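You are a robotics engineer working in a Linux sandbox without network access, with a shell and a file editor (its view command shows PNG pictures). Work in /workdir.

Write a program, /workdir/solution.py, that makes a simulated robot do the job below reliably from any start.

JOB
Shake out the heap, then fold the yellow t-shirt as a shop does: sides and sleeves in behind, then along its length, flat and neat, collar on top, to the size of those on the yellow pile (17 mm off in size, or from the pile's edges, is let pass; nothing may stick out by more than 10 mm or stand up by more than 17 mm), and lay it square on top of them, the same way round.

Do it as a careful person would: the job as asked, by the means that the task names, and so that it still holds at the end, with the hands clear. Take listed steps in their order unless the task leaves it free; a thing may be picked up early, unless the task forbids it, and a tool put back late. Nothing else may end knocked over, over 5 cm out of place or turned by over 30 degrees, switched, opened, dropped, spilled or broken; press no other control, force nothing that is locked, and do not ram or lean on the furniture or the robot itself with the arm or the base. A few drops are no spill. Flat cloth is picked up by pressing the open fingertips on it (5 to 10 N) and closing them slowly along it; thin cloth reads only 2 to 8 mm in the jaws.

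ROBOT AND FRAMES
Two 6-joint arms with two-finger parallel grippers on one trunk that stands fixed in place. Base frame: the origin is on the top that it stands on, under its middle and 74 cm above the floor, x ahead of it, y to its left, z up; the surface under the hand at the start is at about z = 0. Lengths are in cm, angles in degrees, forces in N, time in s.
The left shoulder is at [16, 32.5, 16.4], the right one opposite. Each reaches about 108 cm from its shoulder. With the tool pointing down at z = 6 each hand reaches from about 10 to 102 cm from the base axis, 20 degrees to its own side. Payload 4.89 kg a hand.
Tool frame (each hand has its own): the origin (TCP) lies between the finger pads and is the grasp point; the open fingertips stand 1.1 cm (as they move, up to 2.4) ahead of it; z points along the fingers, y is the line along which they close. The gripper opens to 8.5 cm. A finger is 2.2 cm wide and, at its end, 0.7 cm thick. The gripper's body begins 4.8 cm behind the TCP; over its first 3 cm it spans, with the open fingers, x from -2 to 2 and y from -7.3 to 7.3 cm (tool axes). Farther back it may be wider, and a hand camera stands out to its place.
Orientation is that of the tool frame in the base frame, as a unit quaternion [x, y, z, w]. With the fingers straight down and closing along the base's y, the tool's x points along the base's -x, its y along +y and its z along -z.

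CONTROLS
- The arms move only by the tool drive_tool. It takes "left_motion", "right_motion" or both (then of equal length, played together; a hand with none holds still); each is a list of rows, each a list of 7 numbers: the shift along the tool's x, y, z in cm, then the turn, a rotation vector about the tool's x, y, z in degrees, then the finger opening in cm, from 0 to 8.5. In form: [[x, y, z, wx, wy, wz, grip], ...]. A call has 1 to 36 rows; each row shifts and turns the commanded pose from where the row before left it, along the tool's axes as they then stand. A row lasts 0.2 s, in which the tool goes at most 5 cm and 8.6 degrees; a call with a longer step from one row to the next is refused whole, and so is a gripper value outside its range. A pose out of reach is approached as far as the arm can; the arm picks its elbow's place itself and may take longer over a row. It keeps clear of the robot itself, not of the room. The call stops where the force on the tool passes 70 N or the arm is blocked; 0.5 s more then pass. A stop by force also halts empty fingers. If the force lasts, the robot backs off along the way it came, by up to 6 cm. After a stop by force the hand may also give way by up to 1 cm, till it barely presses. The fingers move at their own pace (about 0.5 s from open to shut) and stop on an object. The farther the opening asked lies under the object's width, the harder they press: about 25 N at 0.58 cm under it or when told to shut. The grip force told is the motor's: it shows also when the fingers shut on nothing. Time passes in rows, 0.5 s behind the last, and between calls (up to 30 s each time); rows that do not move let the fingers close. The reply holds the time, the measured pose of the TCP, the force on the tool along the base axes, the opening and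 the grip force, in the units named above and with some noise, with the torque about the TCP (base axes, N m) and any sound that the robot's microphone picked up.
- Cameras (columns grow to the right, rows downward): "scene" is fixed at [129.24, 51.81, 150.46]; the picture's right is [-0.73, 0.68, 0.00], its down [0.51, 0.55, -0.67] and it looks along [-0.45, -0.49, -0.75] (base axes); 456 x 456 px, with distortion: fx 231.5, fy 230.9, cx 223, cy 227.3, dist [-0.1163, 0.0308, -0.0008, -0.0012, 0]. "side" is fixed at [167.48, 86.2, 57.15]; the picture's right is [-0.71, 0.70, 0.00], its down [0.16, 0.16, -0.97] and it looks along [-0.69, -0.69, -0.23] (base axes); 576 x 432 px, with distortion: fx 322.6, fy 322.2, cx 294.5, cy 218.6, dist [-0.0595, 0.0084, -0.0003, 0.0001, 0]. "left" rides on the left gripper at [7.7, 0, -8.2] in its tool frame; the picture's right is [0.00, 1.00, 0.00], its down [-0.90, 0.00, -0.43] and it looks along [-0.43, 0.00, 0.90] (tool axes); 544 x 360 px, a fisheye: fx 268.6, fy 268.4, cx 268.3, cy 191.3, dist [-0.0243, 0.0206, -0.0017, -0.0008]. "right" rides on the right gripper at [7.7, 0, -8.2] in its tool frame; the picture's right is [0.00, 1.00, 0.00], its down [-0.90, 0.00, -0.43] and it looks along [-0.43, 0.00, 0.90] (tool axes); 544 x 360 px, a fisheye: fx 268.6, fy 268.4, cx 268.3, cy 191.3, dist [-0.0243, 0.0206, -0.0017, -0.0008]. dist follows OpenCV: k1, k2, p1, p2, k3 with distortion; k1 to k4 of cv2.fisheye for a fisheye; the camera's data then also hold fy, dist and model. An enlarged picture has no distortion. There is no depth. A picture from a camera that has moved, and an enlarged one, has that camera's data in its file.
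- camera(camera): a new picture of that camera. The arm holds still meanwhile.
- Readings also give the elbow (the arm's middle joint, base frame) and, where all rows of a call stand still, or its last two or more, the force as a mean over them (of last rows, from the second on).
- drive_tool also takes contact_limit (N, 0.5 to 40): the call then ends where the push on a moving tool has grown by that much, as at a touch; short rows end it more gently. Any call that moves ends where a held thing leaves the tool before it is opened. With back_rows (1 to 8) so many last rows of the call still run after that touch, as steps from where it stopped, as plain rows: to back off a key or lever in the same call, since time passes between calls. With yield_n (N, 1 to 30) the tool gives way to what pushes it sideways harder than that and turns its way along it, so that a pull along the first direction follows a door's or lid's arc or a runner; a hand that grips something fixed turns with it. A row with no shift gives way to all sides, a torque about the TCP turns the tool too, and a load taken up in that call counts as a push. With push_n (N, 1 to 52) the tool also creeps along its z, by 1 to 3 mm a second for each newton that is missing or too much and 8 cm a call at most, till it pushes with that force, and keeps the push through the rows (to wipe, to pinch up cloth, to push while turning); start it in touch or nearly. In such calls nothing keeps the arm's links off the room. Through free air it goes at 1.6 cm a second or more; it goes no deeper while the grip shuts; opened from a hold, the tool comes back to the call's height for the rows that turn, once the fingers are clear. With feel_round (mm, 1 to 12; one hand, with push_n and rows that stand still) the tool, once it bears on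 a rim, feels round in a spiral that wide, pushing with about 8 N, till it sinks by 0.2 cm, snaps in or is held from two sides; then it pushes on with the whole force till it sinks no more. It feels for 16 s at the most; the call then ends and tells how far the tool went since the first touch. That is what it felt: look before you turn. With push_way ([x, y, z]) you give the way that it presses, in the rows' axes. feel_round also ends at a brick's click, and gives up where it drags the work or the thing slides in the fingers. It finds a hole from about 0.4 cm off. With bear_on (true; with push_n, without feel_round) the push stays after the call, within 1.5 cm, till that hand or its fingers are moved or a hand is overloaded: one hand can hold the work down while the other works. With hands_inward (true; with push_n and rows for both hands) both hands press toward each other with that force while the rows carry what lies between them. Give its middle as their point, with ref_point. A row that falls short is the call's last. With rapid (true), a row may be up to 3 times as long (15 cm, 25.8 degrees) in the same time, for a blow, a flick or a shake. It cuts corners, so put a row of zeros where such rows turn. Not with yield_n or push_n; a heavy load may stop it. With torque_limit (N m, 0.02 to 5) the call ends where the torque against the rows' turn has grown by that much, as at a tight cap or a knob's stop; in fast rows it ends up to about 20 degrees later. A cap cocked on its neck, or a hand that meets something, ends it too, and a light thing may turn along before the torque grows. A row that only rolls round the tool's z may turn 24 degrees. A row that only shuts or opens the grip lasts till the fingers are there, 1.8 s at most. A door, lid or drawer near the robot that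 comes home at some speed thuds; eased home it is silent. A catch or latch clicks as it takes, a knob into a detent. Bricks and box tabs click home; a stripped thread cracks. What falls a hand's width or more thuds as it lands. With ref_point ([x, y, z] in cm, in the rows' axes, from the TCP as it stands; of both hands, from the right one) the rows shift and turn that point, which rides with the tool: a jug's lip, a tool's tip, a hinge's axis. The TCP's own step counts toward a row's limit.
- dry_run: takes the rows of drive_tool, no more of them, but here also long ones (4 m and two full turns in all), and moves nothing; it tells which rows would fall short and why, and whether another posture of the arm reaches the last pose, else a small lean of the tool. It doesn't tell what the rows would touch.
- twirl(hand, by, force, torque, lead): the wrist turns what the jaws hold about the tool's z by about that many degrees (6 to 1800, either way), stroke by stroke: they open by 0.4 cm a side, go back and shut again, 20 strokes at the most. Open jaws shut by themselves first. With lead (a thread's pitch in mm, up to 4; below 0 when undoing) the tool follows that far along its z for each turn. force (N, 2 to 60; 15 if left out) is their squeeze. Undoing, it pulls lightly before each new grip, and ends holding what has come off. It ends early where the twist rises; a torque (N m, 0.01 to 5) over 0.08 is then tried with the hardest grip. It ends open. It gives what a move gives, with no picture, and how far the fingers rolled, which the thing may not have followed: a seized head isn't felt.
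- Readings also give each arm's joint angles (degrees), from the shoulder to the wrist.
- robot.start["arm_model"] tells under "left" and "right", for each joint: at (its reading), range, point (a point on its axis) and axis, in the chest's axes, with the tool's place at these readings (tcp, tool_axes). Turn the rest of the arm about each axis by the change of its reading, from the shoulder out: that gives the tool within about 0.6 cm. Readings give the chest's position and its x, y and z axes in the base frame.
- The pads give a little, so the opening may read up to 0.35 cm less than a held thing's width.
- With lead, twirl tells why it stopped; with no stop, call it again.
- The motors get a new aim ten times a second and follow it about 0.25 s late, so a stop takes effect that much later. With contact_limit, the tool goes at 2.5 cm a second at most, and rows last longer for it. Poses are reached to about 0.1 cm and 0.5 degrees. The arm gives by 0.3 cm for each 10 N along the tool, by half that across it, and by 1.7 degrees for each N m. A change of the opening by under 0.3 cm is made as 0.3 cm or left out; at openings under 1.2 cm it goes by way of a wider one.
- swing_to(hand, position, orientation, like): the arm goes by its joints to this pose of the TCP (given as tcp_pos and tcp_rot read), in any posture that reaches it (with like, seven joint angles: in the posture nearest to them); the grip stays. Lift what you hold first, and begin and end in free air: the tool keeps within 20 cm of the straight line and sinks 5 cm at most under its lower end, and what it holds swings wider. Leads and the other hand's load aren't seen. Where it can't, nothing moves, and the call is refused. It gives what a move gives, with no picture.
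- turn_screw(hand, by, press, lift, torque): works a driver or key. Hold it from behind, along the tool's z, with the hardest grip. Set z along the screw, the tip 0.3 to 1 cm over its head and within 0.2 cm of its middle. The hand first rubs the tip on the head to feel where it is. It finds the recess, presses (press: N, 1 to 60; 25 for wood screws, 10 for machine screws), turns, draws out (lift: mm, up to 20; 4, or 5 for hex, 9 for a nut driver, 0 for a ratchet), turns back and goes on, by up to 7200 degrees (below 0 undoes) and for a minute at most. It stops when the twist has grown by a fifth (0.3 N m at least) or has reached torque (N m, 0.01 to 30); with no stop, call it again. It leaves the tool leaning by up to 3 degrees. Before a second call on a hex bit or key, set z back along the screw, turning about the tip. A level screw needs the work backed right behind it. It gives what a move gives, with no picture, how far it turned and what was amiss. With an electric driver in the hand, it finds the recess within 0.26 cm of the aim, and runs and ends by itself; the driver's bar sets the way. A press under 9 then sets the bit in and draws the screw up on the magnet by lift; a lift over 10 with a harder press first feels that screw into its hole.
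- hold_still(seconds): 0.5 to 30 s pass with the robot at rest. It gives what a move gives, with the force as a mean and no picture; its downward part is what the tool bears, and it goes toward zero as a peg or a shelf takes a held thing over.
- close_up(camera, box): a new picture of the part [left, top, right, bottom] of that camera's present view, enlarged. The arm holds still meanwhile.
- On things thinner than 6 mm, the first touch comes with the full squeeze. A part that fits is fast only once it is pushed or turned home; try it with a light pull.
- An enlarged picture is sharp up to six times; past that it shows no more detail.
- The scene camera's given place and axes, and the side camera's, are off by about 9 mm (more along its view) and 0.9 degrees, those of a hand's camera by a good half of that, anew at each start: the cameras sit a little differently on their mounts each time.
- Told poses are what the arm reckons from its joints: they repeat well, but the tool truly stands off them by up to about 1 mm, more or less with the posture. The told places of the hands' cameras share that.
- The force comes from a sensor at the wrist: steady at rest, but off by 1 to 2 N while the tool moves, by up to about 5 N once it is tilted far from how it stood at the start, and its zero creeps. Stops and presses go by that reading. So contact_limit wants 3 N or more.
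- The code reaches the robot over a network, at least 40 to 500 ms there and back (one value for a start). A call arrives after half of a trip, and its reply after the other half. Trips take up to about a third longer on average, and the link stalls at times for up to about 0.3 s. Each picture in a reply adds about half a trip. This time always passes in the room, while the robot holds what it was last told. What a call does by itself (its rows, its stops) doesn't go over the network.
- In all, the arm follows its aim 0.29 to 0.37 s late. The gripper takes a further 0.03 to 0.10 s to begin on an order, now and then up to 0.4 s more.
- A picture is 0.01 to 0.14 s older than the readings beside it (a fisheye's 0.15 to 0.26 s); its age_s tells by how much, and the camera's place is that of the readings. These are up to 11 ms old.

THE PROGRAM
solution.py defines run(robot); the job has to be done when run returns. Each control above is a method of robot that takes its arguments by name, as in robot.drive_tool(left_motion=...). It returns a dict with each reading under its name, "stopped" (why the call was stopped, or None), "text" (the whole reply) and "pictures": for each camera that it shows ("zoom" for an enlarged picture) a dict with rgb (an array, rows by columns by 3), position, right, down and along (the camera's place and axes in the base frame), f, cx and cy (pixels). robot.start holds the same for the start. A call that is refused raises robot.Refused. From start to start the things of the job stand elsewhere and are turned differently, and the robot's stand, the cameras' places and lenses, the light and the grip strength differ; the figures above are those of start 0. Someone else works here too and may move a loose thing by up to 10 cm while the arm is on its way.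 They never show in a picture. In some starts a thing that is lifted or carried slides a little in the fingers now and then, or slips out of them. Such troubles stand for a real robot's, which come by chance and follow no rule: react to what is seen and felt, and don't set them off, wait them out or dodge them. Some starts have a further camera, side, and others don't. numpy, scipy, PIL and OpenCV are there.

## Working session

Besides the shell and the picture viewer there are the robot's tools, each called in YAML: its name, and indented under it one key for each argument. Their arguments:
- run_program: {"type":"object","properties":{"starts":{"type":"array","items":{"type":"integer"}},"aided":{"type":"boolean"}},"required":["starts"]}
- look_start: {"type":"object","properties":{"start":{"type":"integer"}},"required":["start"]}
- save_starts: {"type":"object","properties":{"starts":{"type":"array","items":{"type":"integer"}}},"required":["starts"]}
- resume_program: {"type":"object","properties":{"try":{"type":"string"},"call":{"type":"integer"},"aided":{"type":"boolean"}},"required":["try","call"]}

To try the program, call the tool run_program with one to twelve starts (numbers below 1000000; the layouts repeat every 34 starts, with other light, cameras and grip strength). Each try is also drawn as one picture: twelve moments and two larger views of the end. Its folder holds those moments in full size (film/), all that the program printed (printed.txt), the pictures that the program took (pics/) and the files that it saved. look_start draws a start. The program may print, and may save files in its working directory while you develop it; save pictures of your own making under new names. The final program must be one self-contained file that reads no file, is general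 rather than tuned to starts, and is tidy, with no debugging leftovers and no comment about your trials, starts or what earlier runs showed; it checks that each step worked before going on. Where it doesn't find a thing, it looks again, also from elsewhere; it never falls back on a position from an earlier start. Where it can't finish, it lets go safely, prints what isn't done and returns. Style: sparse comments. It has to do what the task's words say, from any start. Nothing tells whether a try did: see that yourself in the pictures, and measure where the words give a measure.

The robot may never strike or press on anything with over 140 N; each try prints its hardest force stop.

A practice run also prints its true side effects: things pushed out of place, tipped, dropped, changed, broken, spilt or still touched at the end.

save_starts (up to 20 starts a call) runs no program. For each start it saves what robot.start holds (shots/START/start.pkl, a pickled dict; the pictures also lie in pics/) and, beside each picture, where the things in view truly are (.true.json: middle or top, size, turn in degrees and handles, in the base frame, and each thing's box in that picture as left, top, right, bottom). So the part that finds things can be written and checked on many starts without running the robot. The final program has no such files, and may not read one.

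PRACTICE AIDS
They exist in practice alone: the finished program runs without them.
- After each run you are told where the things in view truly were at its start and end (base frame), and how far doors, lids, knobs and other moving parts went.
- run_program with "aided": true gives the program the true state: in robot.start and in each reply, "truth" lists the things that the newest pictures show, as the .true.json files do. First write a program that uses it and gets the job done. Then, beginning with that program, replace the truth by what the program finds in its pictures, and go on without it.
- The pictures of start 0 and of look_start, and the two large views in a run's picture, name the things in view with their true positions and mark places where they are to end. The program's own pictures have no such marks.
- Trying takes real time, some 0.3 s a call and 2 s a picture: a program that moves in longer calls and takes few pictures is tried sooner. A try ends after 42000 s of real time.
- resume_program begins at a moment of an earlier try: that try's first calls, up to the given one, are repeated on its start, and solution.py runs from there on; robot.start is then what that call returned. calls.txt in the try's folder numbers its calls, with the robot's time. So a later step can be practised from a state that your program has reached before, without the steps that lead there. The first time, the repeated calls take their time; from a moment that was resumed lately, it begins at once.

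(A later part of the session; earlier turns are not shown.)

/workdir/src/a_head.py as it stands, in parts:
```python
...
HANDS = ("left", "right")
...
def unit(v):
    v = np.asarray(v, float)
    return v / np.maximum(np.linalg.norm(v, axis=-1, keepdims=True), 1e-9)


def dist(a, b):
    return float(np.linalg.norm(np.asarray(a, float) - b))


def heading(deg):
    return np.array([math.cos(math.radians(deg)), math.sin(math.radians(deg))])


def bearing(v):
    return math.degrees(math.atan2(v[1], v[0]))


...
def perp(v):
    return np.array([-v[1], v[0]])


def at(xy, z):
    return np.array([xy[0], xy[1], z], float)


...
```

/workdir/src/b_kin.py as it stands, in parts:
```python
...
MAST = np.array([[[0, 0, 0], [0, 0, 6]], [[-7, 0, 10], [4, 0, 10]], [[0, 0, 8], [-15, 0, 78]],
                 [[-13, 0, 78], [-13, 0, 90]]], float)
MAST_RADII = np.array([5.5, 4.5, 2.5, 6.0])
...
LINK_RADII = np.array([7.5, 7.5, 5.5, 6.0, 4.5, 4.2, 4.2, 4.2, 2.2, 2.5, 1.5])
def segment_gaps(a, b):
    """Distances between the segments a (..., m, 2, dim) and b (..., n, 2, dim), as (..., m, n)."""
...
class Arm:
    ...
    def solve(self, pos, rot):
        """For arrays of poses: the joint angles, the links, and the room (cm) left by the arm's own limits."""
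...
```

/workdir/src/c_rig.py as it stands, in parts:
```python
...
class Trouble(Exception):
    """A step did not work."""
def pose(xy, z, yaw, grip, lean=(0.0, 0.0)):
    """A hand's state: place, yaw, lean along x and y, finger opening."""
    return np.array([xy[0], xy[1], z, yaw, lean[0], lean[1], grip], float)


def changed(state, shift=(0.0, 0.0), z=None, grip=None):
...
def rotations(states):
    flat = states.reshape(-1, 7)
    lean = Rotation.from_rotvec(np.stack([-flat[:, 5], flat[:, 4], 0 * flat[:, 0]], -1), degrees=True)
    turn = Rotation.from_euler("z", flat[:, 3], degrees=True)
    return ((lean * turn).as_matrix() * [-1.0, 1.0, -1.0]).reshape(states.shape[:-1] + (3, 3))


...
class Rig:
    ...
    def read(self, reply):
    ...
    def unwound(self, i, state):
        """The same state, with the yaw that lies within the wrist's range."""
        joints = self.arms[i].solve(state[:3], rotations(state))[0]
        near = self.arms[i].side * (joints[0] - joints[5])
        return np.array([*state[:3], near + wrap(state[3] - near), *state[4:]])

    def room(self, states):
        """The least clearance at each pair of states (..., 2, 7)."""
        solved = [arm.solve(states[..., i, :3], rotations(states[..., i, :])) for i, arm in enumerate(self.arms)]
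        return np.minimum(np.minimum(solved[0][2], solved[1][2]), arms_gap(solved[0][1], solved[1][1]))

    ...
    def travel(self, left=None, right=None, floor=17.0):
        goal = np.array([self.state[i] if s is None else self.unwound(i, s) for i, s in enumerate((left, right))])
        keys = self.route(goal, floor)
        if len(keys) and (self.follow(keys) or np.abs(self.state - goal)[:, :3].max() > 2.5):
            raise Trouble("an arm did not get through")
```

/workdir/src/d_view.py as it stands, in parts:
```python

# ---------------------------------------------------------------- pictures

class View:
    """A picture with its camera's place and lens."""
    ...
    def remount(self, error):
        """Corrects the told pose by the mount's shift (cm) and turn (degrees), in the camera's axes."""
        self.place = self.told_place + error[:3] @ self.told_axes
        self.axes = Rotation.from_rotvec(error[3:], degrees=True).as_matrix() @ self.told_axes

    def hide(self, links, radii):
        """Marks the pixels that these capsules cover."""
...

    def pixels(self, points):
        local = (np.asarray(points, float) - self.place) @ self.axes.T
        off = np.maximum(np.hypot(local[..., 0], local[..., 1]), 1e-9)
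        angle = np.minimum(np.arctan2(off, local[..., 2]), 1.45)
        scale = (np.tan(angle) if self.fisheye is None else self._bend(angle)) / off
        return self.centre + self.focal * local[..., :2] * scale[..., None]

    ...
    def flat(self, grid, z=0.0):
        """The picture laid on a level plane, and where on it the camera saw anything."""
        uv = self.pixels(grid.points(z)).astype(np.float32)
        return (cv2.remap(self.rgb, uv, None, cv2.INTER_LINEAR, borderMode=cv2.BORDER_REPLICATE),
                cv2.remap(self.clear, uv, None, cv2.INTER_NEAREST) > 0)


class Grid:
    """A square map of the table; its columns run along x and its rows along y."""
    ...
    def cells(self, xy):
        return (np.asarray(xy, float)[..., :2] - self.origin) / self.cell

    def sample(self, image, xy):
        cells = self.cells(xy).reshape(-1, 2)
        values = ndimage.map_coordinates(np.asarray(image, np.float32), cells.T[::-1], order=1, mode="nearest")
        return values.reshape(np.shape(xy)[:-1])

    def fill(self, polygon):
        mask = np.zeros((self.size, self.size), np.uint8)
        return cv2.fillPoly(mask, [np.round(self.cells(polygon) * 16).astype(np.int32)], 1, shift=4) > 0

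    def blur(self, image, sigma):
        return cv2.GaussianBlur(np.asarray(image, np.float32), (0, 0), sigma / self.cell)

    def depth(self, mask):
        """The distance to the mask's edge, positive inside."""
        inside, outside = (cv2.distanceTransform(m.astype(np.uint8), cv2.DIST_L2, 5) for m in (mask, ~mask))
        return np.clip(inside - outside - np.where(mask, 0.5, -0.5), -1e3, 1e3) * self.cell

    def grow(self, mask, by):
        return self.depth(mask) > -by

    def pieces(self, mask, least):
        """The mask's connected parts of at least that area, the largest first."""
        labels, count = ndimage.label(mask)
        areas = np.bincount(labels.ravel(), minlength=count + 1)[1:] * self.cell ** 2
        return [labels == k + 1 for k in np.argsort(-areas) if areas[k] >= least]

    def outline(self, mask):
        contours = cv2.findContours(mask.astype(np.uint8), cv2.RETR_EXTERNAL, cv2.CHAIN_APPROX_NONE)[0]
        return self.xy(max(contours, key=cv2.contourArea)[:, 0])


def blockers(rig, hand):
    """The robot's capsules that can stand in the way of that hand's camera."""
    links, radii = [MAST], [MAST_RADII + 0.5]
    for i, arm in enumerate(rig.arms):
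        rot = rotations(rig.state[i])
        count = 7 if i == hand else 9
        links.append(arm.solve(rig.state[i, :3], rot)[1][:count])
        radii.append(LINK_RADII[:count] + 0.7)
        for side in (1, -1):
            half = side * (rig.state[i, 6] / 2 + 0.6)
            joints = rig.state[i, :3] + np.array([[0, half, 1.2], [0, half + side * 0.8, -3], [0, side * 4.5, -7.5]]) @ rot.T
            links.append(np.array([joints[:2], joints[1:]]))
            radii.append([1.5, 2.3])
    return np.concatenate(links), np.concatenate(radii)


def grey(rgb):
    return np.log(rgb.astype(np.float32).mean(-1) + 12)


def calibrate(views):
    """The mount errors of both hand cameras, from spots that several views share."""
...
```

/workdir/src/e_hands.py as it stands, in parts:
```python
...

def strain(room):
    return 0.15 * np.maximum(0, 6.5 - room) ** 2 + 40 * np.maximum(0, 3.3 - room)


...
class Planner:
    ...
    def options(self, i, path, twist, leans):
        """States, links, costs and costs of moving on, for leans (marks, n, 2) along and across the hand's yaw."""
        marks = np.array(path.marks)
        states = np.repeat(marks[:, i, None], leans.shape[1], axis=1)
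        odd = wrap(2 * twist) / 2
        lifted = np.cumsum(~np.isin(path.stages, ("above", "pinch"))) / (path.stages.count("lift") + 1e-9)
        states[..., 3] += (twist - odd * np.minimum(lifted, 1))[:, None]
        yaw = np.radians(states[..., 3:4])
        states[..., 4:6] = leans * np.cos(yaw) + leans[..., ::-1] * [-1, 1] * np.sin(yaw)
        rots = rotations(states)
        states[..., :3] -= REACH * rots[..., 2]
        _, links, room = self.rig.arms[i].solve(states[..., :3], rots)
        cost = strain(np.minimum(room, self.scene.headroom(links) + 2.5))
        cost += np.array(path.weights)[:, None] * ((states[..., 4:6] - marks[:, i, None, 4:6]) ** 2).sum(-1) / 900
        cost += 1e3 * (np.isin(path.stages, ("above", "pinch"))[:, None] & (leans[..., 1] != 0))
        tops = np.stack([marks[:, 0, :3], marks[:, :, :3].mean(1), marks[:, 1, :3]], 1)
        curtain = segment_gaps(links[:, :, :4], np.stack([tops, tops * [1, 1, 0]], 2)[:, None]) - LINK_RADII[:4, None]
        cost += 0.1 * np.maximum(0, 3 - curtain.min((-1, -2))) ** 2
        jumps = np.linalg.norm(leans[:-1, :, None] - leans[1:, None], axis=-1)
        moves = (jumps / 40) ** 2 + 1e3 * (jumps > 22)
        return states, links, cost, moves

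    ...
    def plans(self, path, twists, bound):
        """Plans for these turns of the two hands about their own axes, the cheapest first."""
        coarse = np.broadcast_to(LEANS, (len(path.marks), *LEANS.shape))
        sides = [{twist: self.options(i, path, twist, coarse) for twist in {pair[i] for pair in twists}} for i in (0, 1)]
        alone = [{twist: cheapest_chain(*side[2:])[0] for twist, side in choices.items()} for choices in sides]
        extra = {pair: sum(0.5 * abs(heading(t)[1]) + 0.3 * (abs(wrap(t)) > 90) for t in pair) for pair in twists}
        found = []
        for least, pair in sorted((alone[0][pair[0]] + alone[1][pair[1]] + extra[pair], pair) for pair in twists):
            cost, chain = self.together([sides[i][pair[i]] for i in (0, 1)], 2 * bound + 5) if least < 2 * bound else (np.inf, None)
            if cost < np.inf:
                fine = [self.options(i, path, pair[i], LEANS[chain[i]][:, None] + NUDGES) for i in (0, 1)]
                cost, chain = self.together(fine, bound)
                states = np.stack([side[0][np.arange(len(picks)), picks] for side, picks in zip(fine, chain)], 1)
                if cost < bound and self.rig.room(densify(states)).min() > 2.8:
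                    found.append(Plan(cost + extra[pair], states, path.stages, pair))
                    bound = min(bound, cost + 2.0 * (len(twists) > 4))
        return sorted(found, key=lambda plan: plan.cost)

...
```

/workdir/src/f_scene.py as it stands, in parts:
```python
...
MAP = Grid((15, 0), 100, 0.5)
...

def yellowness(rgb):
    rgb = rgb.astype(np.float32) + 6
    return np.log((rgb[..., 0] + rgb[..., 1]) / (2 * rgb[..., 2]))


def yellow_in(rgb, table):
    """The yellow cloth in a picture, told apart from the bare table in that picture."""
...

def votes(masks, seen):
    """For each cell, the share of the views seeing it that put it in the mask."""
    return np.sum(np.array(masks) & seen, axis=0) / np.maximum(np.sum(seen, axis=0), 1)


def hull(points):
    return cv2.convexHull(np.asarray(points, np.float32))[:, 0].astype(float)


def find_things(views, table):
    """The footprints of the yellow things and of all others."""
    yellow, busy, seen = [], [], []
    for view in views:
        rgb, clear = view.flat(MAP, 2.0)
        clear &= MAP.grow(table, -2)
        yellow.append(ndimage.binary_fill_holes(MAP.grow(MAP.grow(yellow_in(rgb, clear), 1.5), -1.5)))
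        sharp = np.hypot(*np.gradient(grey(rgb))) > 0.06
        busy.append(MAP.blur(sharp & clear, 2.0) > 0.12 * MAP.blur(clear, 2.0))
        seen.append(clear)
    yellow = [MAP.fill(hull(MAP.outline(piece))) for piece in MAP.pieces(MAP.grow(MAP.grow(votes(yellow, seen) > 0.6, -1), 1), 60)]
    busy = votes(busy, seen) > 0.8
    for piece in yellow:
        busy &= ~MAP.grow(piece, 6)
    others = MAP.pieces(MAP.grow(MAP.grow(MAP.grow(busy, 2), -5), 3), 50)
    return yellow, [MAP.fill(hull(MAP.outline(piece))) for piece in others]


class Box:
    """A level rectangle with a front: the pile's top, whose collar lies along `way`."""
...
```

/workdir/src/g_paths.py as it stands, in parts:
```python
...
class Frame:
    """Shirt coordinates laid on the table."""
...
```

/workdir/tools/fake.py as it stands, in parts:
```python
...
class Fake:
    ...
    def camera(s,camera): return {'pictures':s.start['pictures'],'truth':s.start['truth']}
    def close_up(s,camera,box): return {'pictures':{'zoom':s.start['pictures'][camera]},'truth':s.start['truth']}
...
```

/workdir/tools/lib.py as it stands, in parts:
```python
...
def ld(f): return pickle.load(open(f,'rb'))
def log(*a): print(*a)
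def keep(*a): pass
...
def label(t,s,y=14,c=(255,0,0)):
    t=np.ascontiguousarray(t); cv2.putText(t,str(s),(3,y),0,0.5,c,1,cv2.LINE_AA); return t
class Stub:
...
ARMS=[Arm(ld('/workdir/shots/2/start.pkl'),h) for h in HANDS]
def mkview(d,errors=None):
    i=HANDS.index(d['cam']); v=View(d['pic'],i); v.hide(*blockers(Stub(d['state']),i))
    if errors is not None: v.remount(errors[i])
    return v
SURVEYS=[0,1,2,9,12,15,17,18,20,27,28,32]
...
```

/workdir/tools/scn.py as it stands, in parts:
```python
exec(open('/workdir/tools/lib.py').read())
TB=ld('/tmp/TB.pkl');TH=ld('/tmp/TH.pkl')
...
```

```bash
cd /workdir && python3 - <<'E'
s=open('src/e_hands.py').read()
s=s.replace('''~np.isin(path.stages, ("above", "pinch")))''','''~np.isin(path.stages, ("now", "above", "pinch")))''')
s=s.replace('''                if cost < bound and self.rig''','''                if "pinch" in path.stages:
                    states[..., :3] -= np.einsum("khij,hj->khi", rotations(states), touching_corner(states[1]))
                if cost < bound and self.rig''')
s=s.replace('''def strain(room):''','''def touching_corner(states):
    """Where a leaning fingertip meets the table, from its middle, in the tool's axes."""
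    return -0.7 * np.tanh(4 * rotations(states)[..., 2, :1]) * [1, 0, 0]


def strain(room):''')
open('src/e_hands.py','w').write(s)

s=open('src/d_view.py').read()
i=s.index('def blockers'); j=s.index('def grey')
s=s[:i]+'''def blockers(arms, states, hand):
    """The robot's capsules that can stand in the way of that hand's camera, for states (..., 2, 7)."""
    links, radii = [np.broadcast_to(MAST, states.shape[:-2] + MAST.shape)], [MAST_RADII + 0.5]
    for i, arm in enumerate(arms):
        place, rot = states[..., i, :3], rotations(states[..., i, :])
        count = 7 if i == hand else 9
        links.append(arm.solve(place, rot)[1][..., :count, :, :])
        radii.append(LINK_RADII[:count] + 0.7)
        for side in (1, -1):
            joints = place[..., None, :] + np.array([[0, 4.8, 1.2], [0, 5.6, -3], [0, 4.5, -7.5]]) * [1, side, 1] @ rot.swapaxes(-1, -2)
            links.append(np.stack([joints[..., :2, :], joints[..., 1:, :]], -3))
            radii.append([1.5, 2.3])
    return np.concatenate(links, -3), np.concatenate(radii)


'''+s[j:]
s=s.replace('''    def pixels(self, points):
        local = (np.asarray(points, float) - self.place) @ self.axes.T
        off''','''    def pixels(self, points):
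        return self.project((np.asarray(points, float) - self.place) @ self.axes.T)

    def project(self, local):
        off''')
open('src/d_view.py','w').write(s)
s=open('tools/lib.py').read()
s=s.replace("blockers(Stub(d['state']),i)","blockers(ARMS,d['state'],i)")
open('tools/lib.py','w').write(s)
E
cat > src/i_eyes.py <<'E'


# ---------------------------------------------------------------- looking

SURVEY = [pose((48, 26), 50, 0, 8.5, (8, 0)), pose((42, 26), 48, -75, 8.5, (3, -10)),
          pose((22, 18), 48, 0, 8.5, (45, 0)), pose((45, 25), 45, 70, 8.5, (3, 8))]
MIRROR = np.array([1, -1, 1, -1, 1, -1, 1])


class Eyes:
    """The two hand cameras."""

    def __init__(self, rig):
        self.rig, self.errors, self.table = rig, np.zeros((2, 6)), None
        self.lenses = [View(rig.robot.start["pictures"][hand]) for hand in HANDS]
        rot = rotations(rig.state[0])
        self.mount_place, self.mount_axes = (self.lenses[0].place - rig.state[0, :3]) @ rot, self.lenses[0].axes @ rot
        self.mount_place, self.mount_axes = np.array([7.7, 0, -8.2]), np.array([[0, 1, 0], [-.902, 0, -.431], [-.431, 0, .902]])  # dev

    def shoot(self, i, around=None):
        if around is None:
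            reply = self.rig.robot.camera(camera=HANDS[i])
        else:
            spots = self._pixels(i, self.rig.state[i], around)
            limit = self.lenses[i].clear.shape[::-1]
            box = np.clip([spots.min(0), spots.max(0)], 0, limit).round().astype(int)
            reply = self.rig.robot.close_up(camera=HANDS[i], box=box.ravel().tolist())
        view = View(reply["pictures"][HANDS[i] if around is None else "zoom"], i)
        view.hide(*blockers(self.rig.arms, self.rig.state, i))
        view.remount(self.errors[i])
        keep(TAG[0], dict(pic=reply["pictures"][HANDS[i] if around is None else "zoom"], state=self.rig.state.copy(), truth=reply.get("truth"), cam=HANDS[i], errors=self.errors))  # dev
        tell(reply)  # dev
        return view

    def survey(self, rise=0.0):
        views = []
        for state in SURVEY:
            state = changed(state, (0, -rise, rise))
            self.rig.travel(state, state * MIRROR)
            views += [self.shoot(0), self.shoot(1)]
        if not self.errors.any():
            self.errors = calibrate(views)
        return views

    def _camera(self, states):
        rots = rotations(states)
        return states[..., :3] + rots @ self.mount_place, self.mount_axes @ rots.swapaxes(-1, -2)

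    def _pixels(self, i, states, points):
        places, axes = self._camera(states)
        return self.lenses[i].project((points - places[..., None, :]) @ axes.swapaxes(-1, -2))

    def _vantage(self, points, distance, earlier):
        """The hand, and the states of both, for a good view of the points from above and not as the earlier ones."""
        rig, count, middle, best = self.rig, 400, points.mean(0), (np.inf,)
        for i in (0, 1):
            states = np.zeros((count, 2, 7))
            yaws = rig.random.uniform(-np.pi, np.pi, count)
            states[:, i, 3], states[..., 6] = np.degrees(yaws), 8.5
            states[:, i, 4:6] = 14 * np.c_[np.cos(yaws), np.sin(yaws)] + rig.random.normal(0, 14, (count, 2))
            places, axes = self._camera(states[:, i])
            sights = unit(axes[:, 2] - 0.21 * axes[:, 1])
            farther = rig.random.uniform(0.85, 1.15, (count, 1))
            states[:, i, :3] = middle - distance * farther * sights - places
            costs = (1 + sights[:, 2]) * 30 + 10 * (farther[:, 0] - 1) ** 2
            costs += np.linalg.norm(states[:, i, :3] - rig.state[i, :3], axis=1) / 50
            costs += np.abs([rig.unwound(i, state)[3] - rig.state[i, 3] for state in states[:, i]]) / 90
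            for view in earlier:
                costs += np.maximum(0, 18 - np.degrees(np.arccos(sights @ unit(middle - view.place)))) ** 2 / 10
            spots = self._pixels(i, states[:, i], points)
            outside = ((spots < 5) | (spots > np.array(self.lenses[i].clear.shape[::-1]) - 5)).any(-1)
            eyes = self._camera(states[:, i])[0][:, None] + 0 * points
            lines = np.stack([eyes + unit(points - eyes), points + 0 * eyes], -2)
            for k, parked in enumerate(self._parking(1 - i)):
                states[:, 1 - i] = parked
                links, radii = blockers(rig.arms, states, i)
                hidden = outside | (segment_gaps(lines, links) < radii).any(-1)
                total = costs + 40 * hidden.mean(1) + 3 * strain(rig.room(states)) + 0.7 * (k > 0)
                total += np.maximum(0, -15 - MAP.sample(self.table, states[..., :2])).sum(1)
                best = min(best, (total.min(), i, states[total.argmin()].copy()), key=lambda entry: entry[0])
        return best[1:]

    def _parking(self, i):
        state, arm = self.rig.state[i], self.rig.arms[i]
        ways = [way * np.sign(arm.base[1]) for way in (-50, 0, 50, 110)]
        return [changed(state, z=max(state[2], 20), grip=8.5)] + [pose(arm.base[:2] + 36 * heading(way), 30, way, 8.5) for way in ways]

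    def look(self, centre, z, radius, distance, count=2, enlarged=False):
        points = np.array([at(centre + radius * share * heading(way), z) for share in (0.5, 1) for way in range(0, 360, 30)])
        points = points[enlarged | (MAP.sample(self.table, points[:, :2]) > -2)]
        views = []
        for _ in range(count):
            i, states = self._vantage(points, distance, views)
            self.rig.travel(*states)
            views.append(self.shoot(i, points if enlarged else None))
        return views


class Shape:
    """The outline of one yellow thing on a level plane, with its print."""

    def __init__(self, views, centre, z, table, shunned):
        self.grid = grid = Grid(centre, 45, 0.2)
        xy = grid.points()[..., :2]
        allowed = (MAP.sample(table, xy) > 0) & (MAP.sample(shunned, xy) < 0.5)
        layers = []
        for view in views:
            rgb, seen = view.flat(grid, z)
            yellow, blue, red = colours(rgb, seen & allowed)
            printed = grid.grow(grid.grow(blue & allowed & grid.grow(yellow, 3), 1.2) | red & grid.grow(blue, 3), -1.0)
            whole = grid.grow(grid.grow(yellow | printed, 0.5), -0.5) | grid.grow(printed, 3) & grid.grow(grid.grow(yellow | printed, 2), -2)
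            layers.append((seen, ndimage.binary_fill_holes(whole & allowed), blue, red))
        seen, *masks = zip(*layers)
        mask, blue, red = (votes(layer, seen) > share for layer, share in zip(masks, (0.99, 0.4, 0.4)))
        pieces = grid.pieces(grid.grow(grid.grow(mask, -0.35), 0.35), 100)
        if not pieces:
            raise Trouble("nothing yellow is seen there")
        self.mask = ndimage.binary_fill_holes(pieces[0])
        self.depth, self.rim, self.inner = grid.depth(self.mask), grid.outline(self.mask), xy[self.mask][::7]
        self.area, self.centre = self.mask.sum() * grid.cell ** 2, self.inner.mean(0)
        self.blue, self.red = xy[blue & (self.depth > 0.3)], xy[red & (self.depth > 0.3) & grid.grow(blue, 3)]
        self.cut = (grid.sample(grid.depth(np.any(seen, axis=0)), self.rim) < 0.7).mean()

    def red_side(self, way):
        """How far the print's red part lies to the left of its blue part, looking along the way; 0 without a print."""
        if min(len(self.blue), len(self.red)) * self.grid.cell ** 2 < 1.0:
            return 0.0
        return (self.red.mean(0) - self.blue.mean(0)) @ perp(way)

    def inside(self, point, depth):
        """The nearest spot that lies that deep in the cloth."""
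        deep = self.grid.points()[self.depth >= depth][:, :2]
        return deep[np.linalg.norm(deep - point, axis=1).argmin()]

    def hem(self, halves=(HALF_WIDTH, HALF_WIDTH), reach=13.0, angles=range(0, 360, 10)):
        """The frame in which the hem and the ends of the two sides fit the outline best, and their mean miss."""
        marks = np.array([(LENGTH, v) for v in np.linspace(1.5 - halves[1], halves[0] - 1.5, 12)]
                         + [(LENGTH - u, v) for u in np.linspace(2, reach, 8) for v in (halves[0], -halves[1])])

        def misses(guess):
            return self.grid.sample(self.depth, Frame(guess[:2], guess[2]).xy(marks - [LENGTH, 0]))

        def miss(guess):
            printed = len(self.blue) > 50 and (self.blue.mean(0) - guess[:2]) @ heading(guess[2]) > -10
            return np.minimum(np.abs(misses(guess)), 2.5).mean() + printed

        guesses = []
        for angle in angles:
            u, v = Frame((0, 0), angle).uv(self.inner).T
            band = v[u > u.max() - 10]
            guesses.append([*Frame((0, 0), angle).xy((u.max() - 1, (band.min() + band.max() - halves[0] + halves[1]) / 2)), angle])
        fits = [least_squares(misses, guess, loss="cauchy", f_scale=0.5, x_scale=[1, 1, 4], diff_step=1e-3).x for guess in sorted(guesses, key=miss)[:6]]
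        best = min(fits, key=miss)
        return Frame(best[:2] - LENGTH * heading(best[2]), best[2]), miss(best)

    def edge(self, frame, side, low, high):
        """How far out the outline runs on that side, at each cm between the two u."""
        u, v = frame.uv(self.rim).T
        return np.array([np.max(side * v[np.abs(u - spot) < 0.5], initial=0.0) for spot in np.arange(low, high + 0.1)])

    def corners(self):
        """The tips of the outline, each with its sharpness."""
        ring = hull(self.rim)
        near = [(np.linalg.norm(self.inner - point, axis=1) < 3.5).sum() * 7 * self.grid.cell ** 2 for point in ring]
        chosen = []
        for k in np.argsort(near):
            if all(dist(ring[k], point) > 5 for point, _ in chosen):
                chosen.append((ring[k], 1 - near[k] / (0.5 * math.pi * 3.5 ** 2)))
        return chosen


def relief(views, grid, heights):
    """The height of each cell, where the weave looks the same in all views."""
    def weave(view, z):
        image = cv2.cvtColor(view.flat(grid, z)[0], cv2.COLOR_RGB2GRAY)
        image = grid.blur(image, 0.08) - grid.blur(image, 0.5)
        return image / np.sqrt(grid.blur(image ** 2, 0.6) + 2.0)

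    costs = np.array([grid.blur(np.var([weave(view, z) for view in views], axis=0), 0.7) for z in heights])
    best = np.clip(costs.argmin(0), 1, len(heights) - 2)
    below, there, above = (np.take_along_axis(costs, best[None] + k, 0)[0] for k in (-1, 0, 1))
    return heights[best] + (heights[1] - heights[0]) * np.clip((below - above) / (2 * (below - 2 * there + above) + 1e-9), -1, 1)


def as_pile(views, centre, table):
    """The folded shirts that the views show there, with the side of their print's red part; None for anything else."""
    grid = Grid(centre, 6, 0.1)
    heights = relief(views, grid, np.arange(0.5, 14, 0.25))
    top = float(np.median(heights))
    shape = Shape(views, centre, top - 0.8, table, np.linalg.norm(MAP.points()[..., :2] - centre, axis=-1) > 19)
    middle, sides, angle = cv2.minAreaRect(shape.rim.astype(np.float32))
    frame = Frame(middle, angle + 90 * (sides[1] > sides[0]))
    log("as_pile", top, np.median(np.abs(heights - top)), shape.area / np.prod(sides), sides, len(shape.blue), shape.cut)  # dev
    if np.median(np.abs(heights - top)) > 0.4 or shape.area < 0.82 * np.prod(sides) or len(shape.blue) < 50:
        return None
    if frame.uv(shape.blue.mean(0))[0] > 0:
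        frame = Frame(middle, frame.angle + 180)
    spots = np.arange(-7, 7.1)
    left, right = (shape.edge(frame, side, -7, 7) for side in (1, -1))
    turn = math.degrees(np.polyfit(spots, (left - right) / 2, 1)[0])
    ahead, behind = (np.percentile(shape.edge(Frame(middle, frame.angle - 90), side, -7, 7), 80) for side in (1, -1))
    pile = Box(frame.xy(((ahead - behind) / 2, np.median(left - right) / 2)), heading(frame.angle + turn), ahead + behind, np.median(left + right), top)
    pile.red_side = shape.red_side(pile.way)
    log("pile", pile.centre.round(2), round(bearing(pile.way), 1), pile.length, pile.width, pile.top, pile.red_side)  # dev
    return pile
E
python3 - <<'E'
s=open('/workdir/src/f_scene.py').read()
i=s.index('def yellowness'); j=s.index('def votes')
s=s[:i]+'''def colours(rgb, table):
    """What is yellow, blue and red in a picture, told against the bare table in that picture."""
    if table.sum() < 100:
        return np.zeros((3, *table.shape), bool)
    levels = np.log(cv2.GaussianBlur(rgb, (0, 0), 0.7).astype(np.float32) + 6)
    warmth = levels[..., :2].mean(-1) - levels[..., 2]
    low, high = np.percentile(warmth[table], (10, 35))
    red, green, blue = np.moveaxis(levels - np.median(levels[table & (warmth >= low) & (warmth <= high)], axis=0), -1, 0)
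    excess = (red + green) / 2 - blue
    yellow = (excess > 0.25) & (green - blue > 1.3 * (red - green))
    if (yellow & table).sum() > 100:
        yellow &= excess > 0.5 * np.median(excess[yellow & table])
    return yellow, excess < -0.17, (red - green > 0.25) & ~yellow


'''+s[j:]
s=s.replace("yellow_in(rgb, clear)","colours(rgb, clear)[0]")
open('/workdir/src/f_scene.py','w').write(s)
E
cat > /tmp/t.py <<'E'
exec(open('/workdir/tools/lib.py').read())
tiles=[]; TB=ld('/tmp/TB.pkl'); table=MAP.depth(MAP.fill(TB[9])); sh=MAP.points()[...,1]<-36
def draw(S,txt,V,z=0.3,half=32):
    g=Grid(S.centre,half,half/160); im=V.flat(g,z)[0].copy()
    for P,c in((S.blue,(0,0,255)),(S.red,(255,0,0))):
        for p in P[::3]: im[tuple(g.cells(p).astype(int)[::-1])]=c
    cv2.polylines(im,[g.cells(S.rim).round().astype('i4')],True,(0,130,0)); return g,im
for s in (2,9,11,14,16,17,19,21,25,29):
  for f in sorted(glob.glob(f'/workdir/runs/007_start{s}/k*_lay[12]_wide.pkl')):
    d=ld(f); v=mkview(d); t=time.time()
    try: S=Shape([v],(42,-6),0.3,table,sh)
    except Trouble: continue
    F,m=S.hem(); g,im=draw(S,'',v)
    cv2.polylines(im,[g.cells(F.xy(OUTLINE)).round().astype('i4')],True,(255,0,255))
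    for p,k in S.corners(): cv2.circle(im,tuple(g.cells(p).astype(int)),int(max(1,k*8)),(0,0,0),1)
    tiles.append(label(im[::-1],'%d m%.2f red%.1f A%.0f cut%.2f %.1fs'%(s,m,S.red_side(-F.axes[0]),S.area,S.cut,time.time()-t)))
grid(tiles,5)
E
python3 /tmp/t.py
```

```text
(no output)
```

View /workdir/view/g.png

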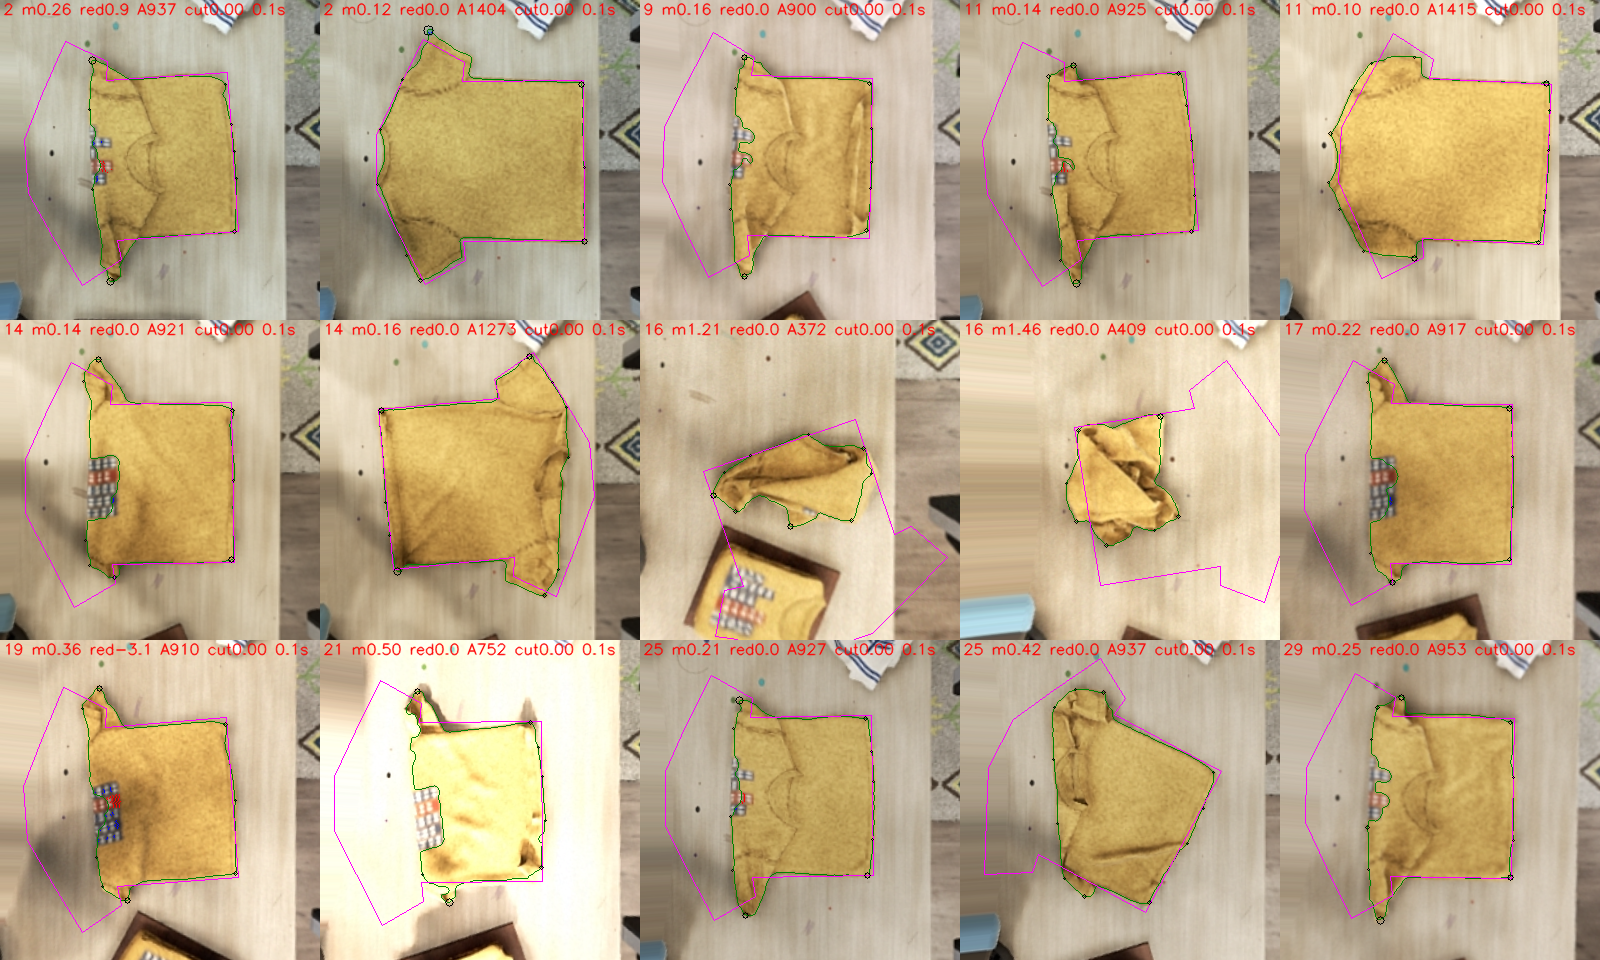

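```bash
cd /workdir && cat > /tmp/t.py <<'E'
exec(open('/workdir/tools/lib.py').read())
tiles=[]
for s,k in ((21,'lay1_wide'),(21,'lay1'),(9,'lay1_wide'),(19,'lay1_wide')):
    d=ld(glob.glob(f'/workdir/runs/007_start{s}/k*_{k}.pkl')[0]); v=View(d['pic']); g=Grid((40,-10),30,0.15); im=v.flat(g,0.3)[0]
    L=np.log(cv2.GaussianBlur(im,(0,0),0.7).astype('f4')+6); w=L[...,:2].mean(-1)-L[...,2]; rg=L[...,0]-L[...,1]
    G=grey(im); tex=np.sqrt(g.blur((G-g.blur(G,0.5))**2,0.6))
    cm=lambda x,lo,hi:cv2.applyColorMap(np.clip((x-lo)/(hi-lo)*255,0,255).astype('u1'),cv2.COLORMAP_TURBO)[...,::-1]
    tiles+=[im,cm(w,0,1),cm(rg-0.3*(L[...,1]-L[...,2]),-0.1,0.3),cm(tex,0,0.2)]
    print(im[200,200],im[50,50],im[390,100])
grid(tiles,4)
E
python3 /tmp/t.py
```

```text
[255 255 177] [254 248 215] [255 254 230]
[253 228 137] [243 213 175] [254 230 195]
[204 166  92] [202 185 162] [208 194 179]
[123  86  40] [182 158 128] [210 187 157]
```

View /workdir/view/g.png

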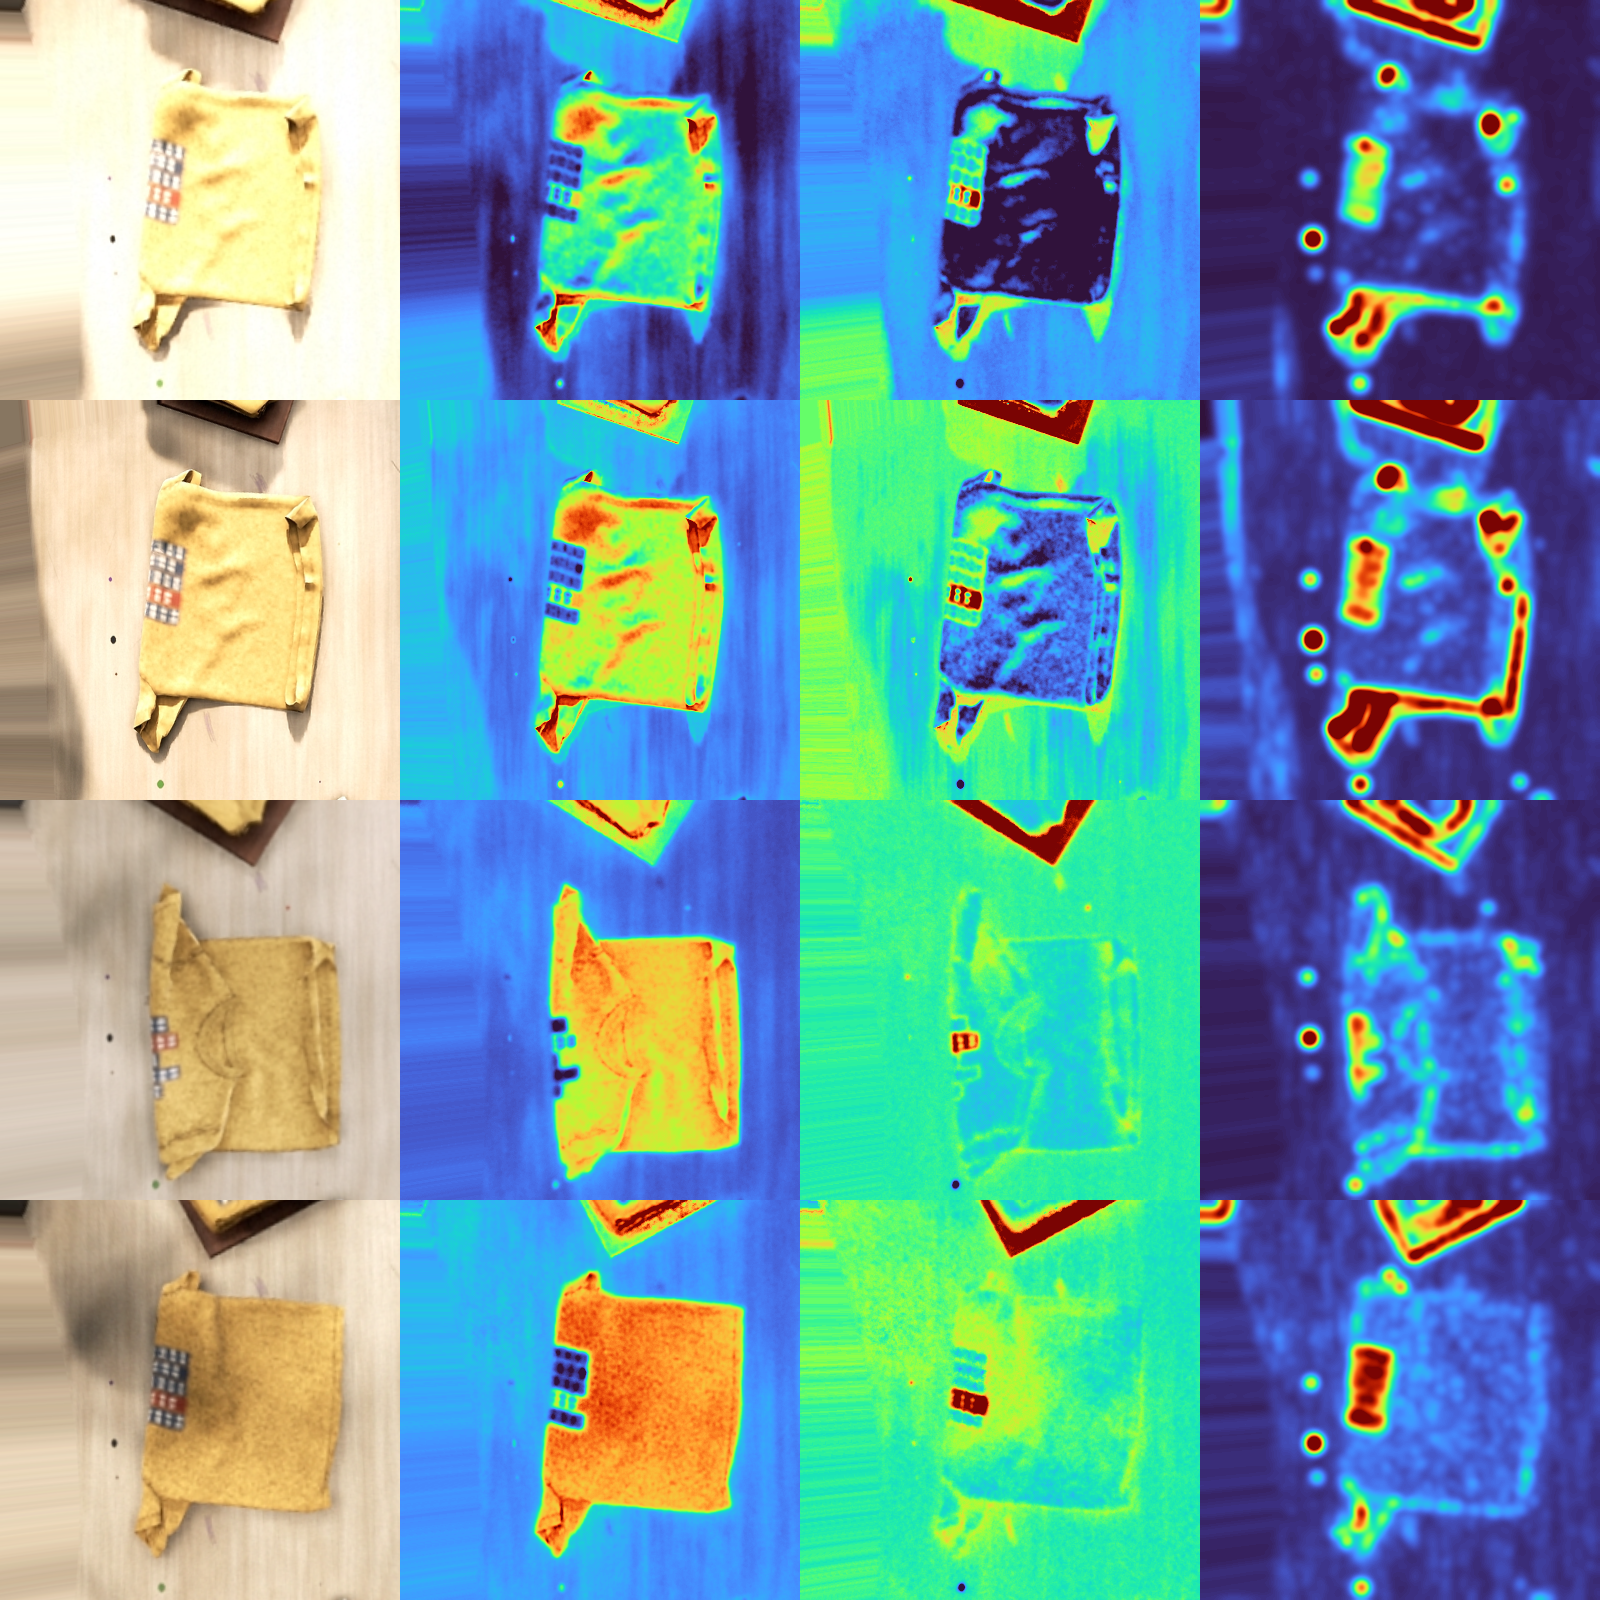

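```bash
cd /workdir && python3 - <<'E'
s=open('/workdir/src/f_scene.py').read()
i=s.index('def colours'); j=s.index('def votes')
s=s[:i]+'''def colours(rgb, table):
    """What is yellow and what is red in a picture, told against the bare table in that picture."""
    if table.sum() < 100:
        return np.zeros((2, *table.shape), bool)
    red, green, blue = np.moveaxis(np.log(cv2.GaussianBlur(rgb, (0, 0), 0.8).astype(np.float32) + 8), -1, 0)
    yellow, red = green - blue - 0.8 * (red - green), red - green - 0.3 * (green - blue)
    bare = table & (yellow < np.percentile(yellow[table], 15) + 0.12)
    yellow, red = yellow - np.median(yellow[bare]), red - np.median(red[bare])
    strong = yellow[table & (yellow > 0.16)]
    return yellow > max(0.12, 0.45 * np.median(strong) if len(strong) > 100 else 0.16), red > 0.11


'''+s[j:]
open('/workdir/src/f_scene.py','w').write(s)
s=open('/workdir/src/d_view.py').read()
s=s.replace('''    def pieces(self''','''    def close(self, mask, by):
        """Fills gaps up to twice that wide or, below zero, removes parts that thin."""
        return self.grow(self.grow(mask, by), -by)

    def pieces(self''')
open('/workdir/src/d_view.py','w').write(s)
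s=open('/workdir/src/i_eyes.py').read()
i=s.index('        layers = []'); j=s.index('    def inside')
s=s[:i]+'''        seen, *masks = zip(*(self._layers(*view.flat(grid, z), allowed) for view in views))
        mask, printed, red = (votes(layer, seen) > share for layer, share in zip(masks, (0.99, 0.4, 0.4)))
        pieces = grid.pieces(grid.close(mask, -0.35), 100)
        if not pieces:
            raise Trouble("nothing yellow is seen there")
        self.mask = ndimage.binary_fill_holes(pieces[0])
        self.depth, self.rim, self.inner = grid.depth(self.mask), grid.outline(self.mask), xy[self.mask][::7]
        self.area, self.centre = self.mask.sum() * grid.cell ** 2, self.inner.mean(0)
        self.printed, self.red = xy[printed & self.mask], xy[red & self.mask]
        self.cut = (grid.sample(grid.depth(np.any(seen, axis=0)), self.rim) < 0.7).mean()

    def _layers(self, rgb, seen, allowed):
        grid = self.grid
        yellow, red = colours(rgb, seen & allowed)
        yellow = np.any([np.zeros_like(seen)] + grid.pieces(grid.close(yellow & seen & allowed, 0.3), 8), axis=0)
        shade = grey(rgb)
        busy = grid.blur((shade - grid.blur(shade, 0.5)) ** 2, 0.6) > 0.075 ** 2
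        patches = grid.close(busy & seen & ~yellow & grid.grow(grid.close(yellow, 8), 1), -0.3)
        red &= patches
        printed = [patch for patch in grid.pieces(grid.close(patches, 1.5), 6) if (patch & red).sum() * grid.cell ** 2 > 0.6]
        printed = np.any([np.zeros_like(seen)] + printed, axis=0)
        return seen, ndimage.binary_fill_holes(yellow | grid.grow(printed, 0.5) & grid.close(yellow, 30)), printed, red & printed

    def red_side(self, way):
        """How far the print's red part lies to the left of its middle, looking along the way; 0 without a print."""
        if not len(self.red):
            return 0.0
        return np.median(self.red @ perp(way)) - np.percentile(self.printed @ perp(way), (2, 98)).mean()

'''+s[j:]
s=s.replace("len(self.blue) > 50 and (self.blue.mean(0)","len(self.red) > 0 and (self.printed.mean(0)")
s=s.replace("len(shape.blue), shape.cut","len(shape.printed), shape.cut").replace("len(shape.blue) < 50","not len(shape.red)").replace("shape.blue.mean(0)","shape.printed.mean(0)")
open('/workdir/src/i_eyes.py','w').write(s)
s=open('/workdir/src/f_scene.py').read()
s=s.replace("MAP.grow(MAP.grow(colours(rgb, clear)[0], 1.5), -1.5)","MAP.close(colours(rgb, clear)[0], 1.5)").replace("MAP.grow(MAP.grow(votes(yellow, seen) > 0.6, -1), 1)","MAP.close(votes(yellow, seen) > 0.6, -1)").replace("MAP.grow(MAP.grow(MAP.grow(busy, 2), -5), 3)","MAP.close(MAP.close(busy, 2), -3)")
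open('/workdir/src/f_scene.py','w').write(s)
s=open('/workdir/src/i_eyes.py').read()
s=s.replace("yellow | grid.grow(printed, 0.5) & grid.close(yellow, 30)","yellow | grid.grow(printed, 0.8) & within")
s=s.replace("        return seen, ndimage","        within = grid.fill(hull(grid.points()[yellow][:, :2])) if yellow.any() else yellow\n        return seen, ndimage")
s=s.replace("grid.grow(grid.close(yellow, 8), 1)","grid.grow(yellow, 6)")
open('/workdir/src/i_eyes.py','w').write(s)
E
cat >> tools/lib.py <<'E'
def draw(S,V,z=0.3,half=32,px=320):
    g=Grid(S.centre,half,2*half/px); im=V.flat(g,z)[0].copy()
    for P,c in((S.printed[::5],(0,0,255)),(S.red,(255,0,0))):
        for p in P: im[tuple(np.clip(g.cells(p).astype(int),0,px-1)[::-1])]=c
    cv2.polylines(im,[g.cells(S.rim).round().astype('i4')],True,(0,130,0)); return g,im
E
cat > /tmp/t.py <<'E'
exec(open('/workdir/tools/lib.py').read())
tiles=[]; TB=ld('/tmp/TB.pkl'); table=MAP.depth(MAP.fill(TB[9])); sh=MAP.points()[...,1]<-36
for s in (2,9,11,14,16,17,19,21,25,29):
  for f in sorted(glob.glob(f'/workdir/runs/007_start{s}/k*_lay[12].pkl')+glob.glob(f'/workdir/runs/007_start{s}/k*_lay1_wide.pkl')*(s in(9,21,19,17,29))):
    d=ld(f); v=mkview(d); t=time.time()
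    try: S=Shape([v],(42,-6),0.3,table,sh)
    except Trouble: continue
    F,m=S.hem(); g,im=draw(S,v)
    for p,k in S.corners(): cv2.circle(im,tuple(g.cells(p).astype(int)),int(max(1,k*8)),(0,0,0),1)
    tiles.append(label(im[::-1],'%d m%.2f red%.1f A%.0f cut%.2f %.1fs'%(s,m,S.red_side(-F.axes[0]),S.area,S.cut,time.time()-t)))
grid(tiles,5)
E=ld('/tmp/E.pkl')
for s in SURVEYS:
    V,T=survey(s)
    for v in V: v.remount(E[s][v.hand])
    Y,O=find_things(V,MAP.fill(TB[s])); print(s,[(MAP.points()[m].mean(0)[:2].round().tolist(),m.sum()/4) for m in Y],'|',[(MAP.points()[m].mean(0)[:2].round().tolist(),m.sum()/4) for m in O])
E
python3 /tmp/t.py | sed 's/np.float64//g'
```

```text
0 [([33.0, 39.0], (416.75)), ([13.0, 18.0], (292.5))] | [([-30.0, -1.0], (549.25))]
1 [([42.0, 33.0], (420.5)), ([11.0, 19.0], (315.25))] | [([-29.0, 0.0], (502.0))]
2 [([33.0, -48.0], (414.0)), ([35.0, -11.0], (282.25))] | [([51.0, 32.0], (450.75))]
9 [([42.0, -46.0], (414.75)), ([45.0, -10.0], (289.5))] | [([61.0, 32.0], (438.0))]
12 [([22.0, -8.0], (426.75)), ([4.0, 16.0], (305.75))] | [([-20.0, 66.0], (161.5))]
15 [([28.0, -14.0], (418.0)), ([4.0, 16.0], (301.0))] | [([-21.0, 66.0], (208.0))]
17 [([44.0, -44.0], (421.5)), ([44.0, -11.0], (287.25))] | [([61.0, 32.0], (439.5))]
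18 [([42.0, 36.0], (408.25)), ([11.0, 18.0], (316.75))] | [([-29.0, -0.0], (457.75))]
20 [([17.0, -8.0], (420.75)), ([-3.0, 24.0], (268.5))] | [([-22.0, 69.0], (401.75))]
27 [([42.0, 33.0], (422.75)), ([11.0, 18.0], (322.0))] | [([-29.0, -1.0], (498.0))]
28 [([5.0, -20.0], (372.5)), ([15.0, 10.0], (293.75))] | [([32.0, 52.0], (451.25))]
32 [([15.0, 10.0], (285.25)), ([12.0, -20.0], (323.75))] | [([32.0, 51.0], (399.25))]
```

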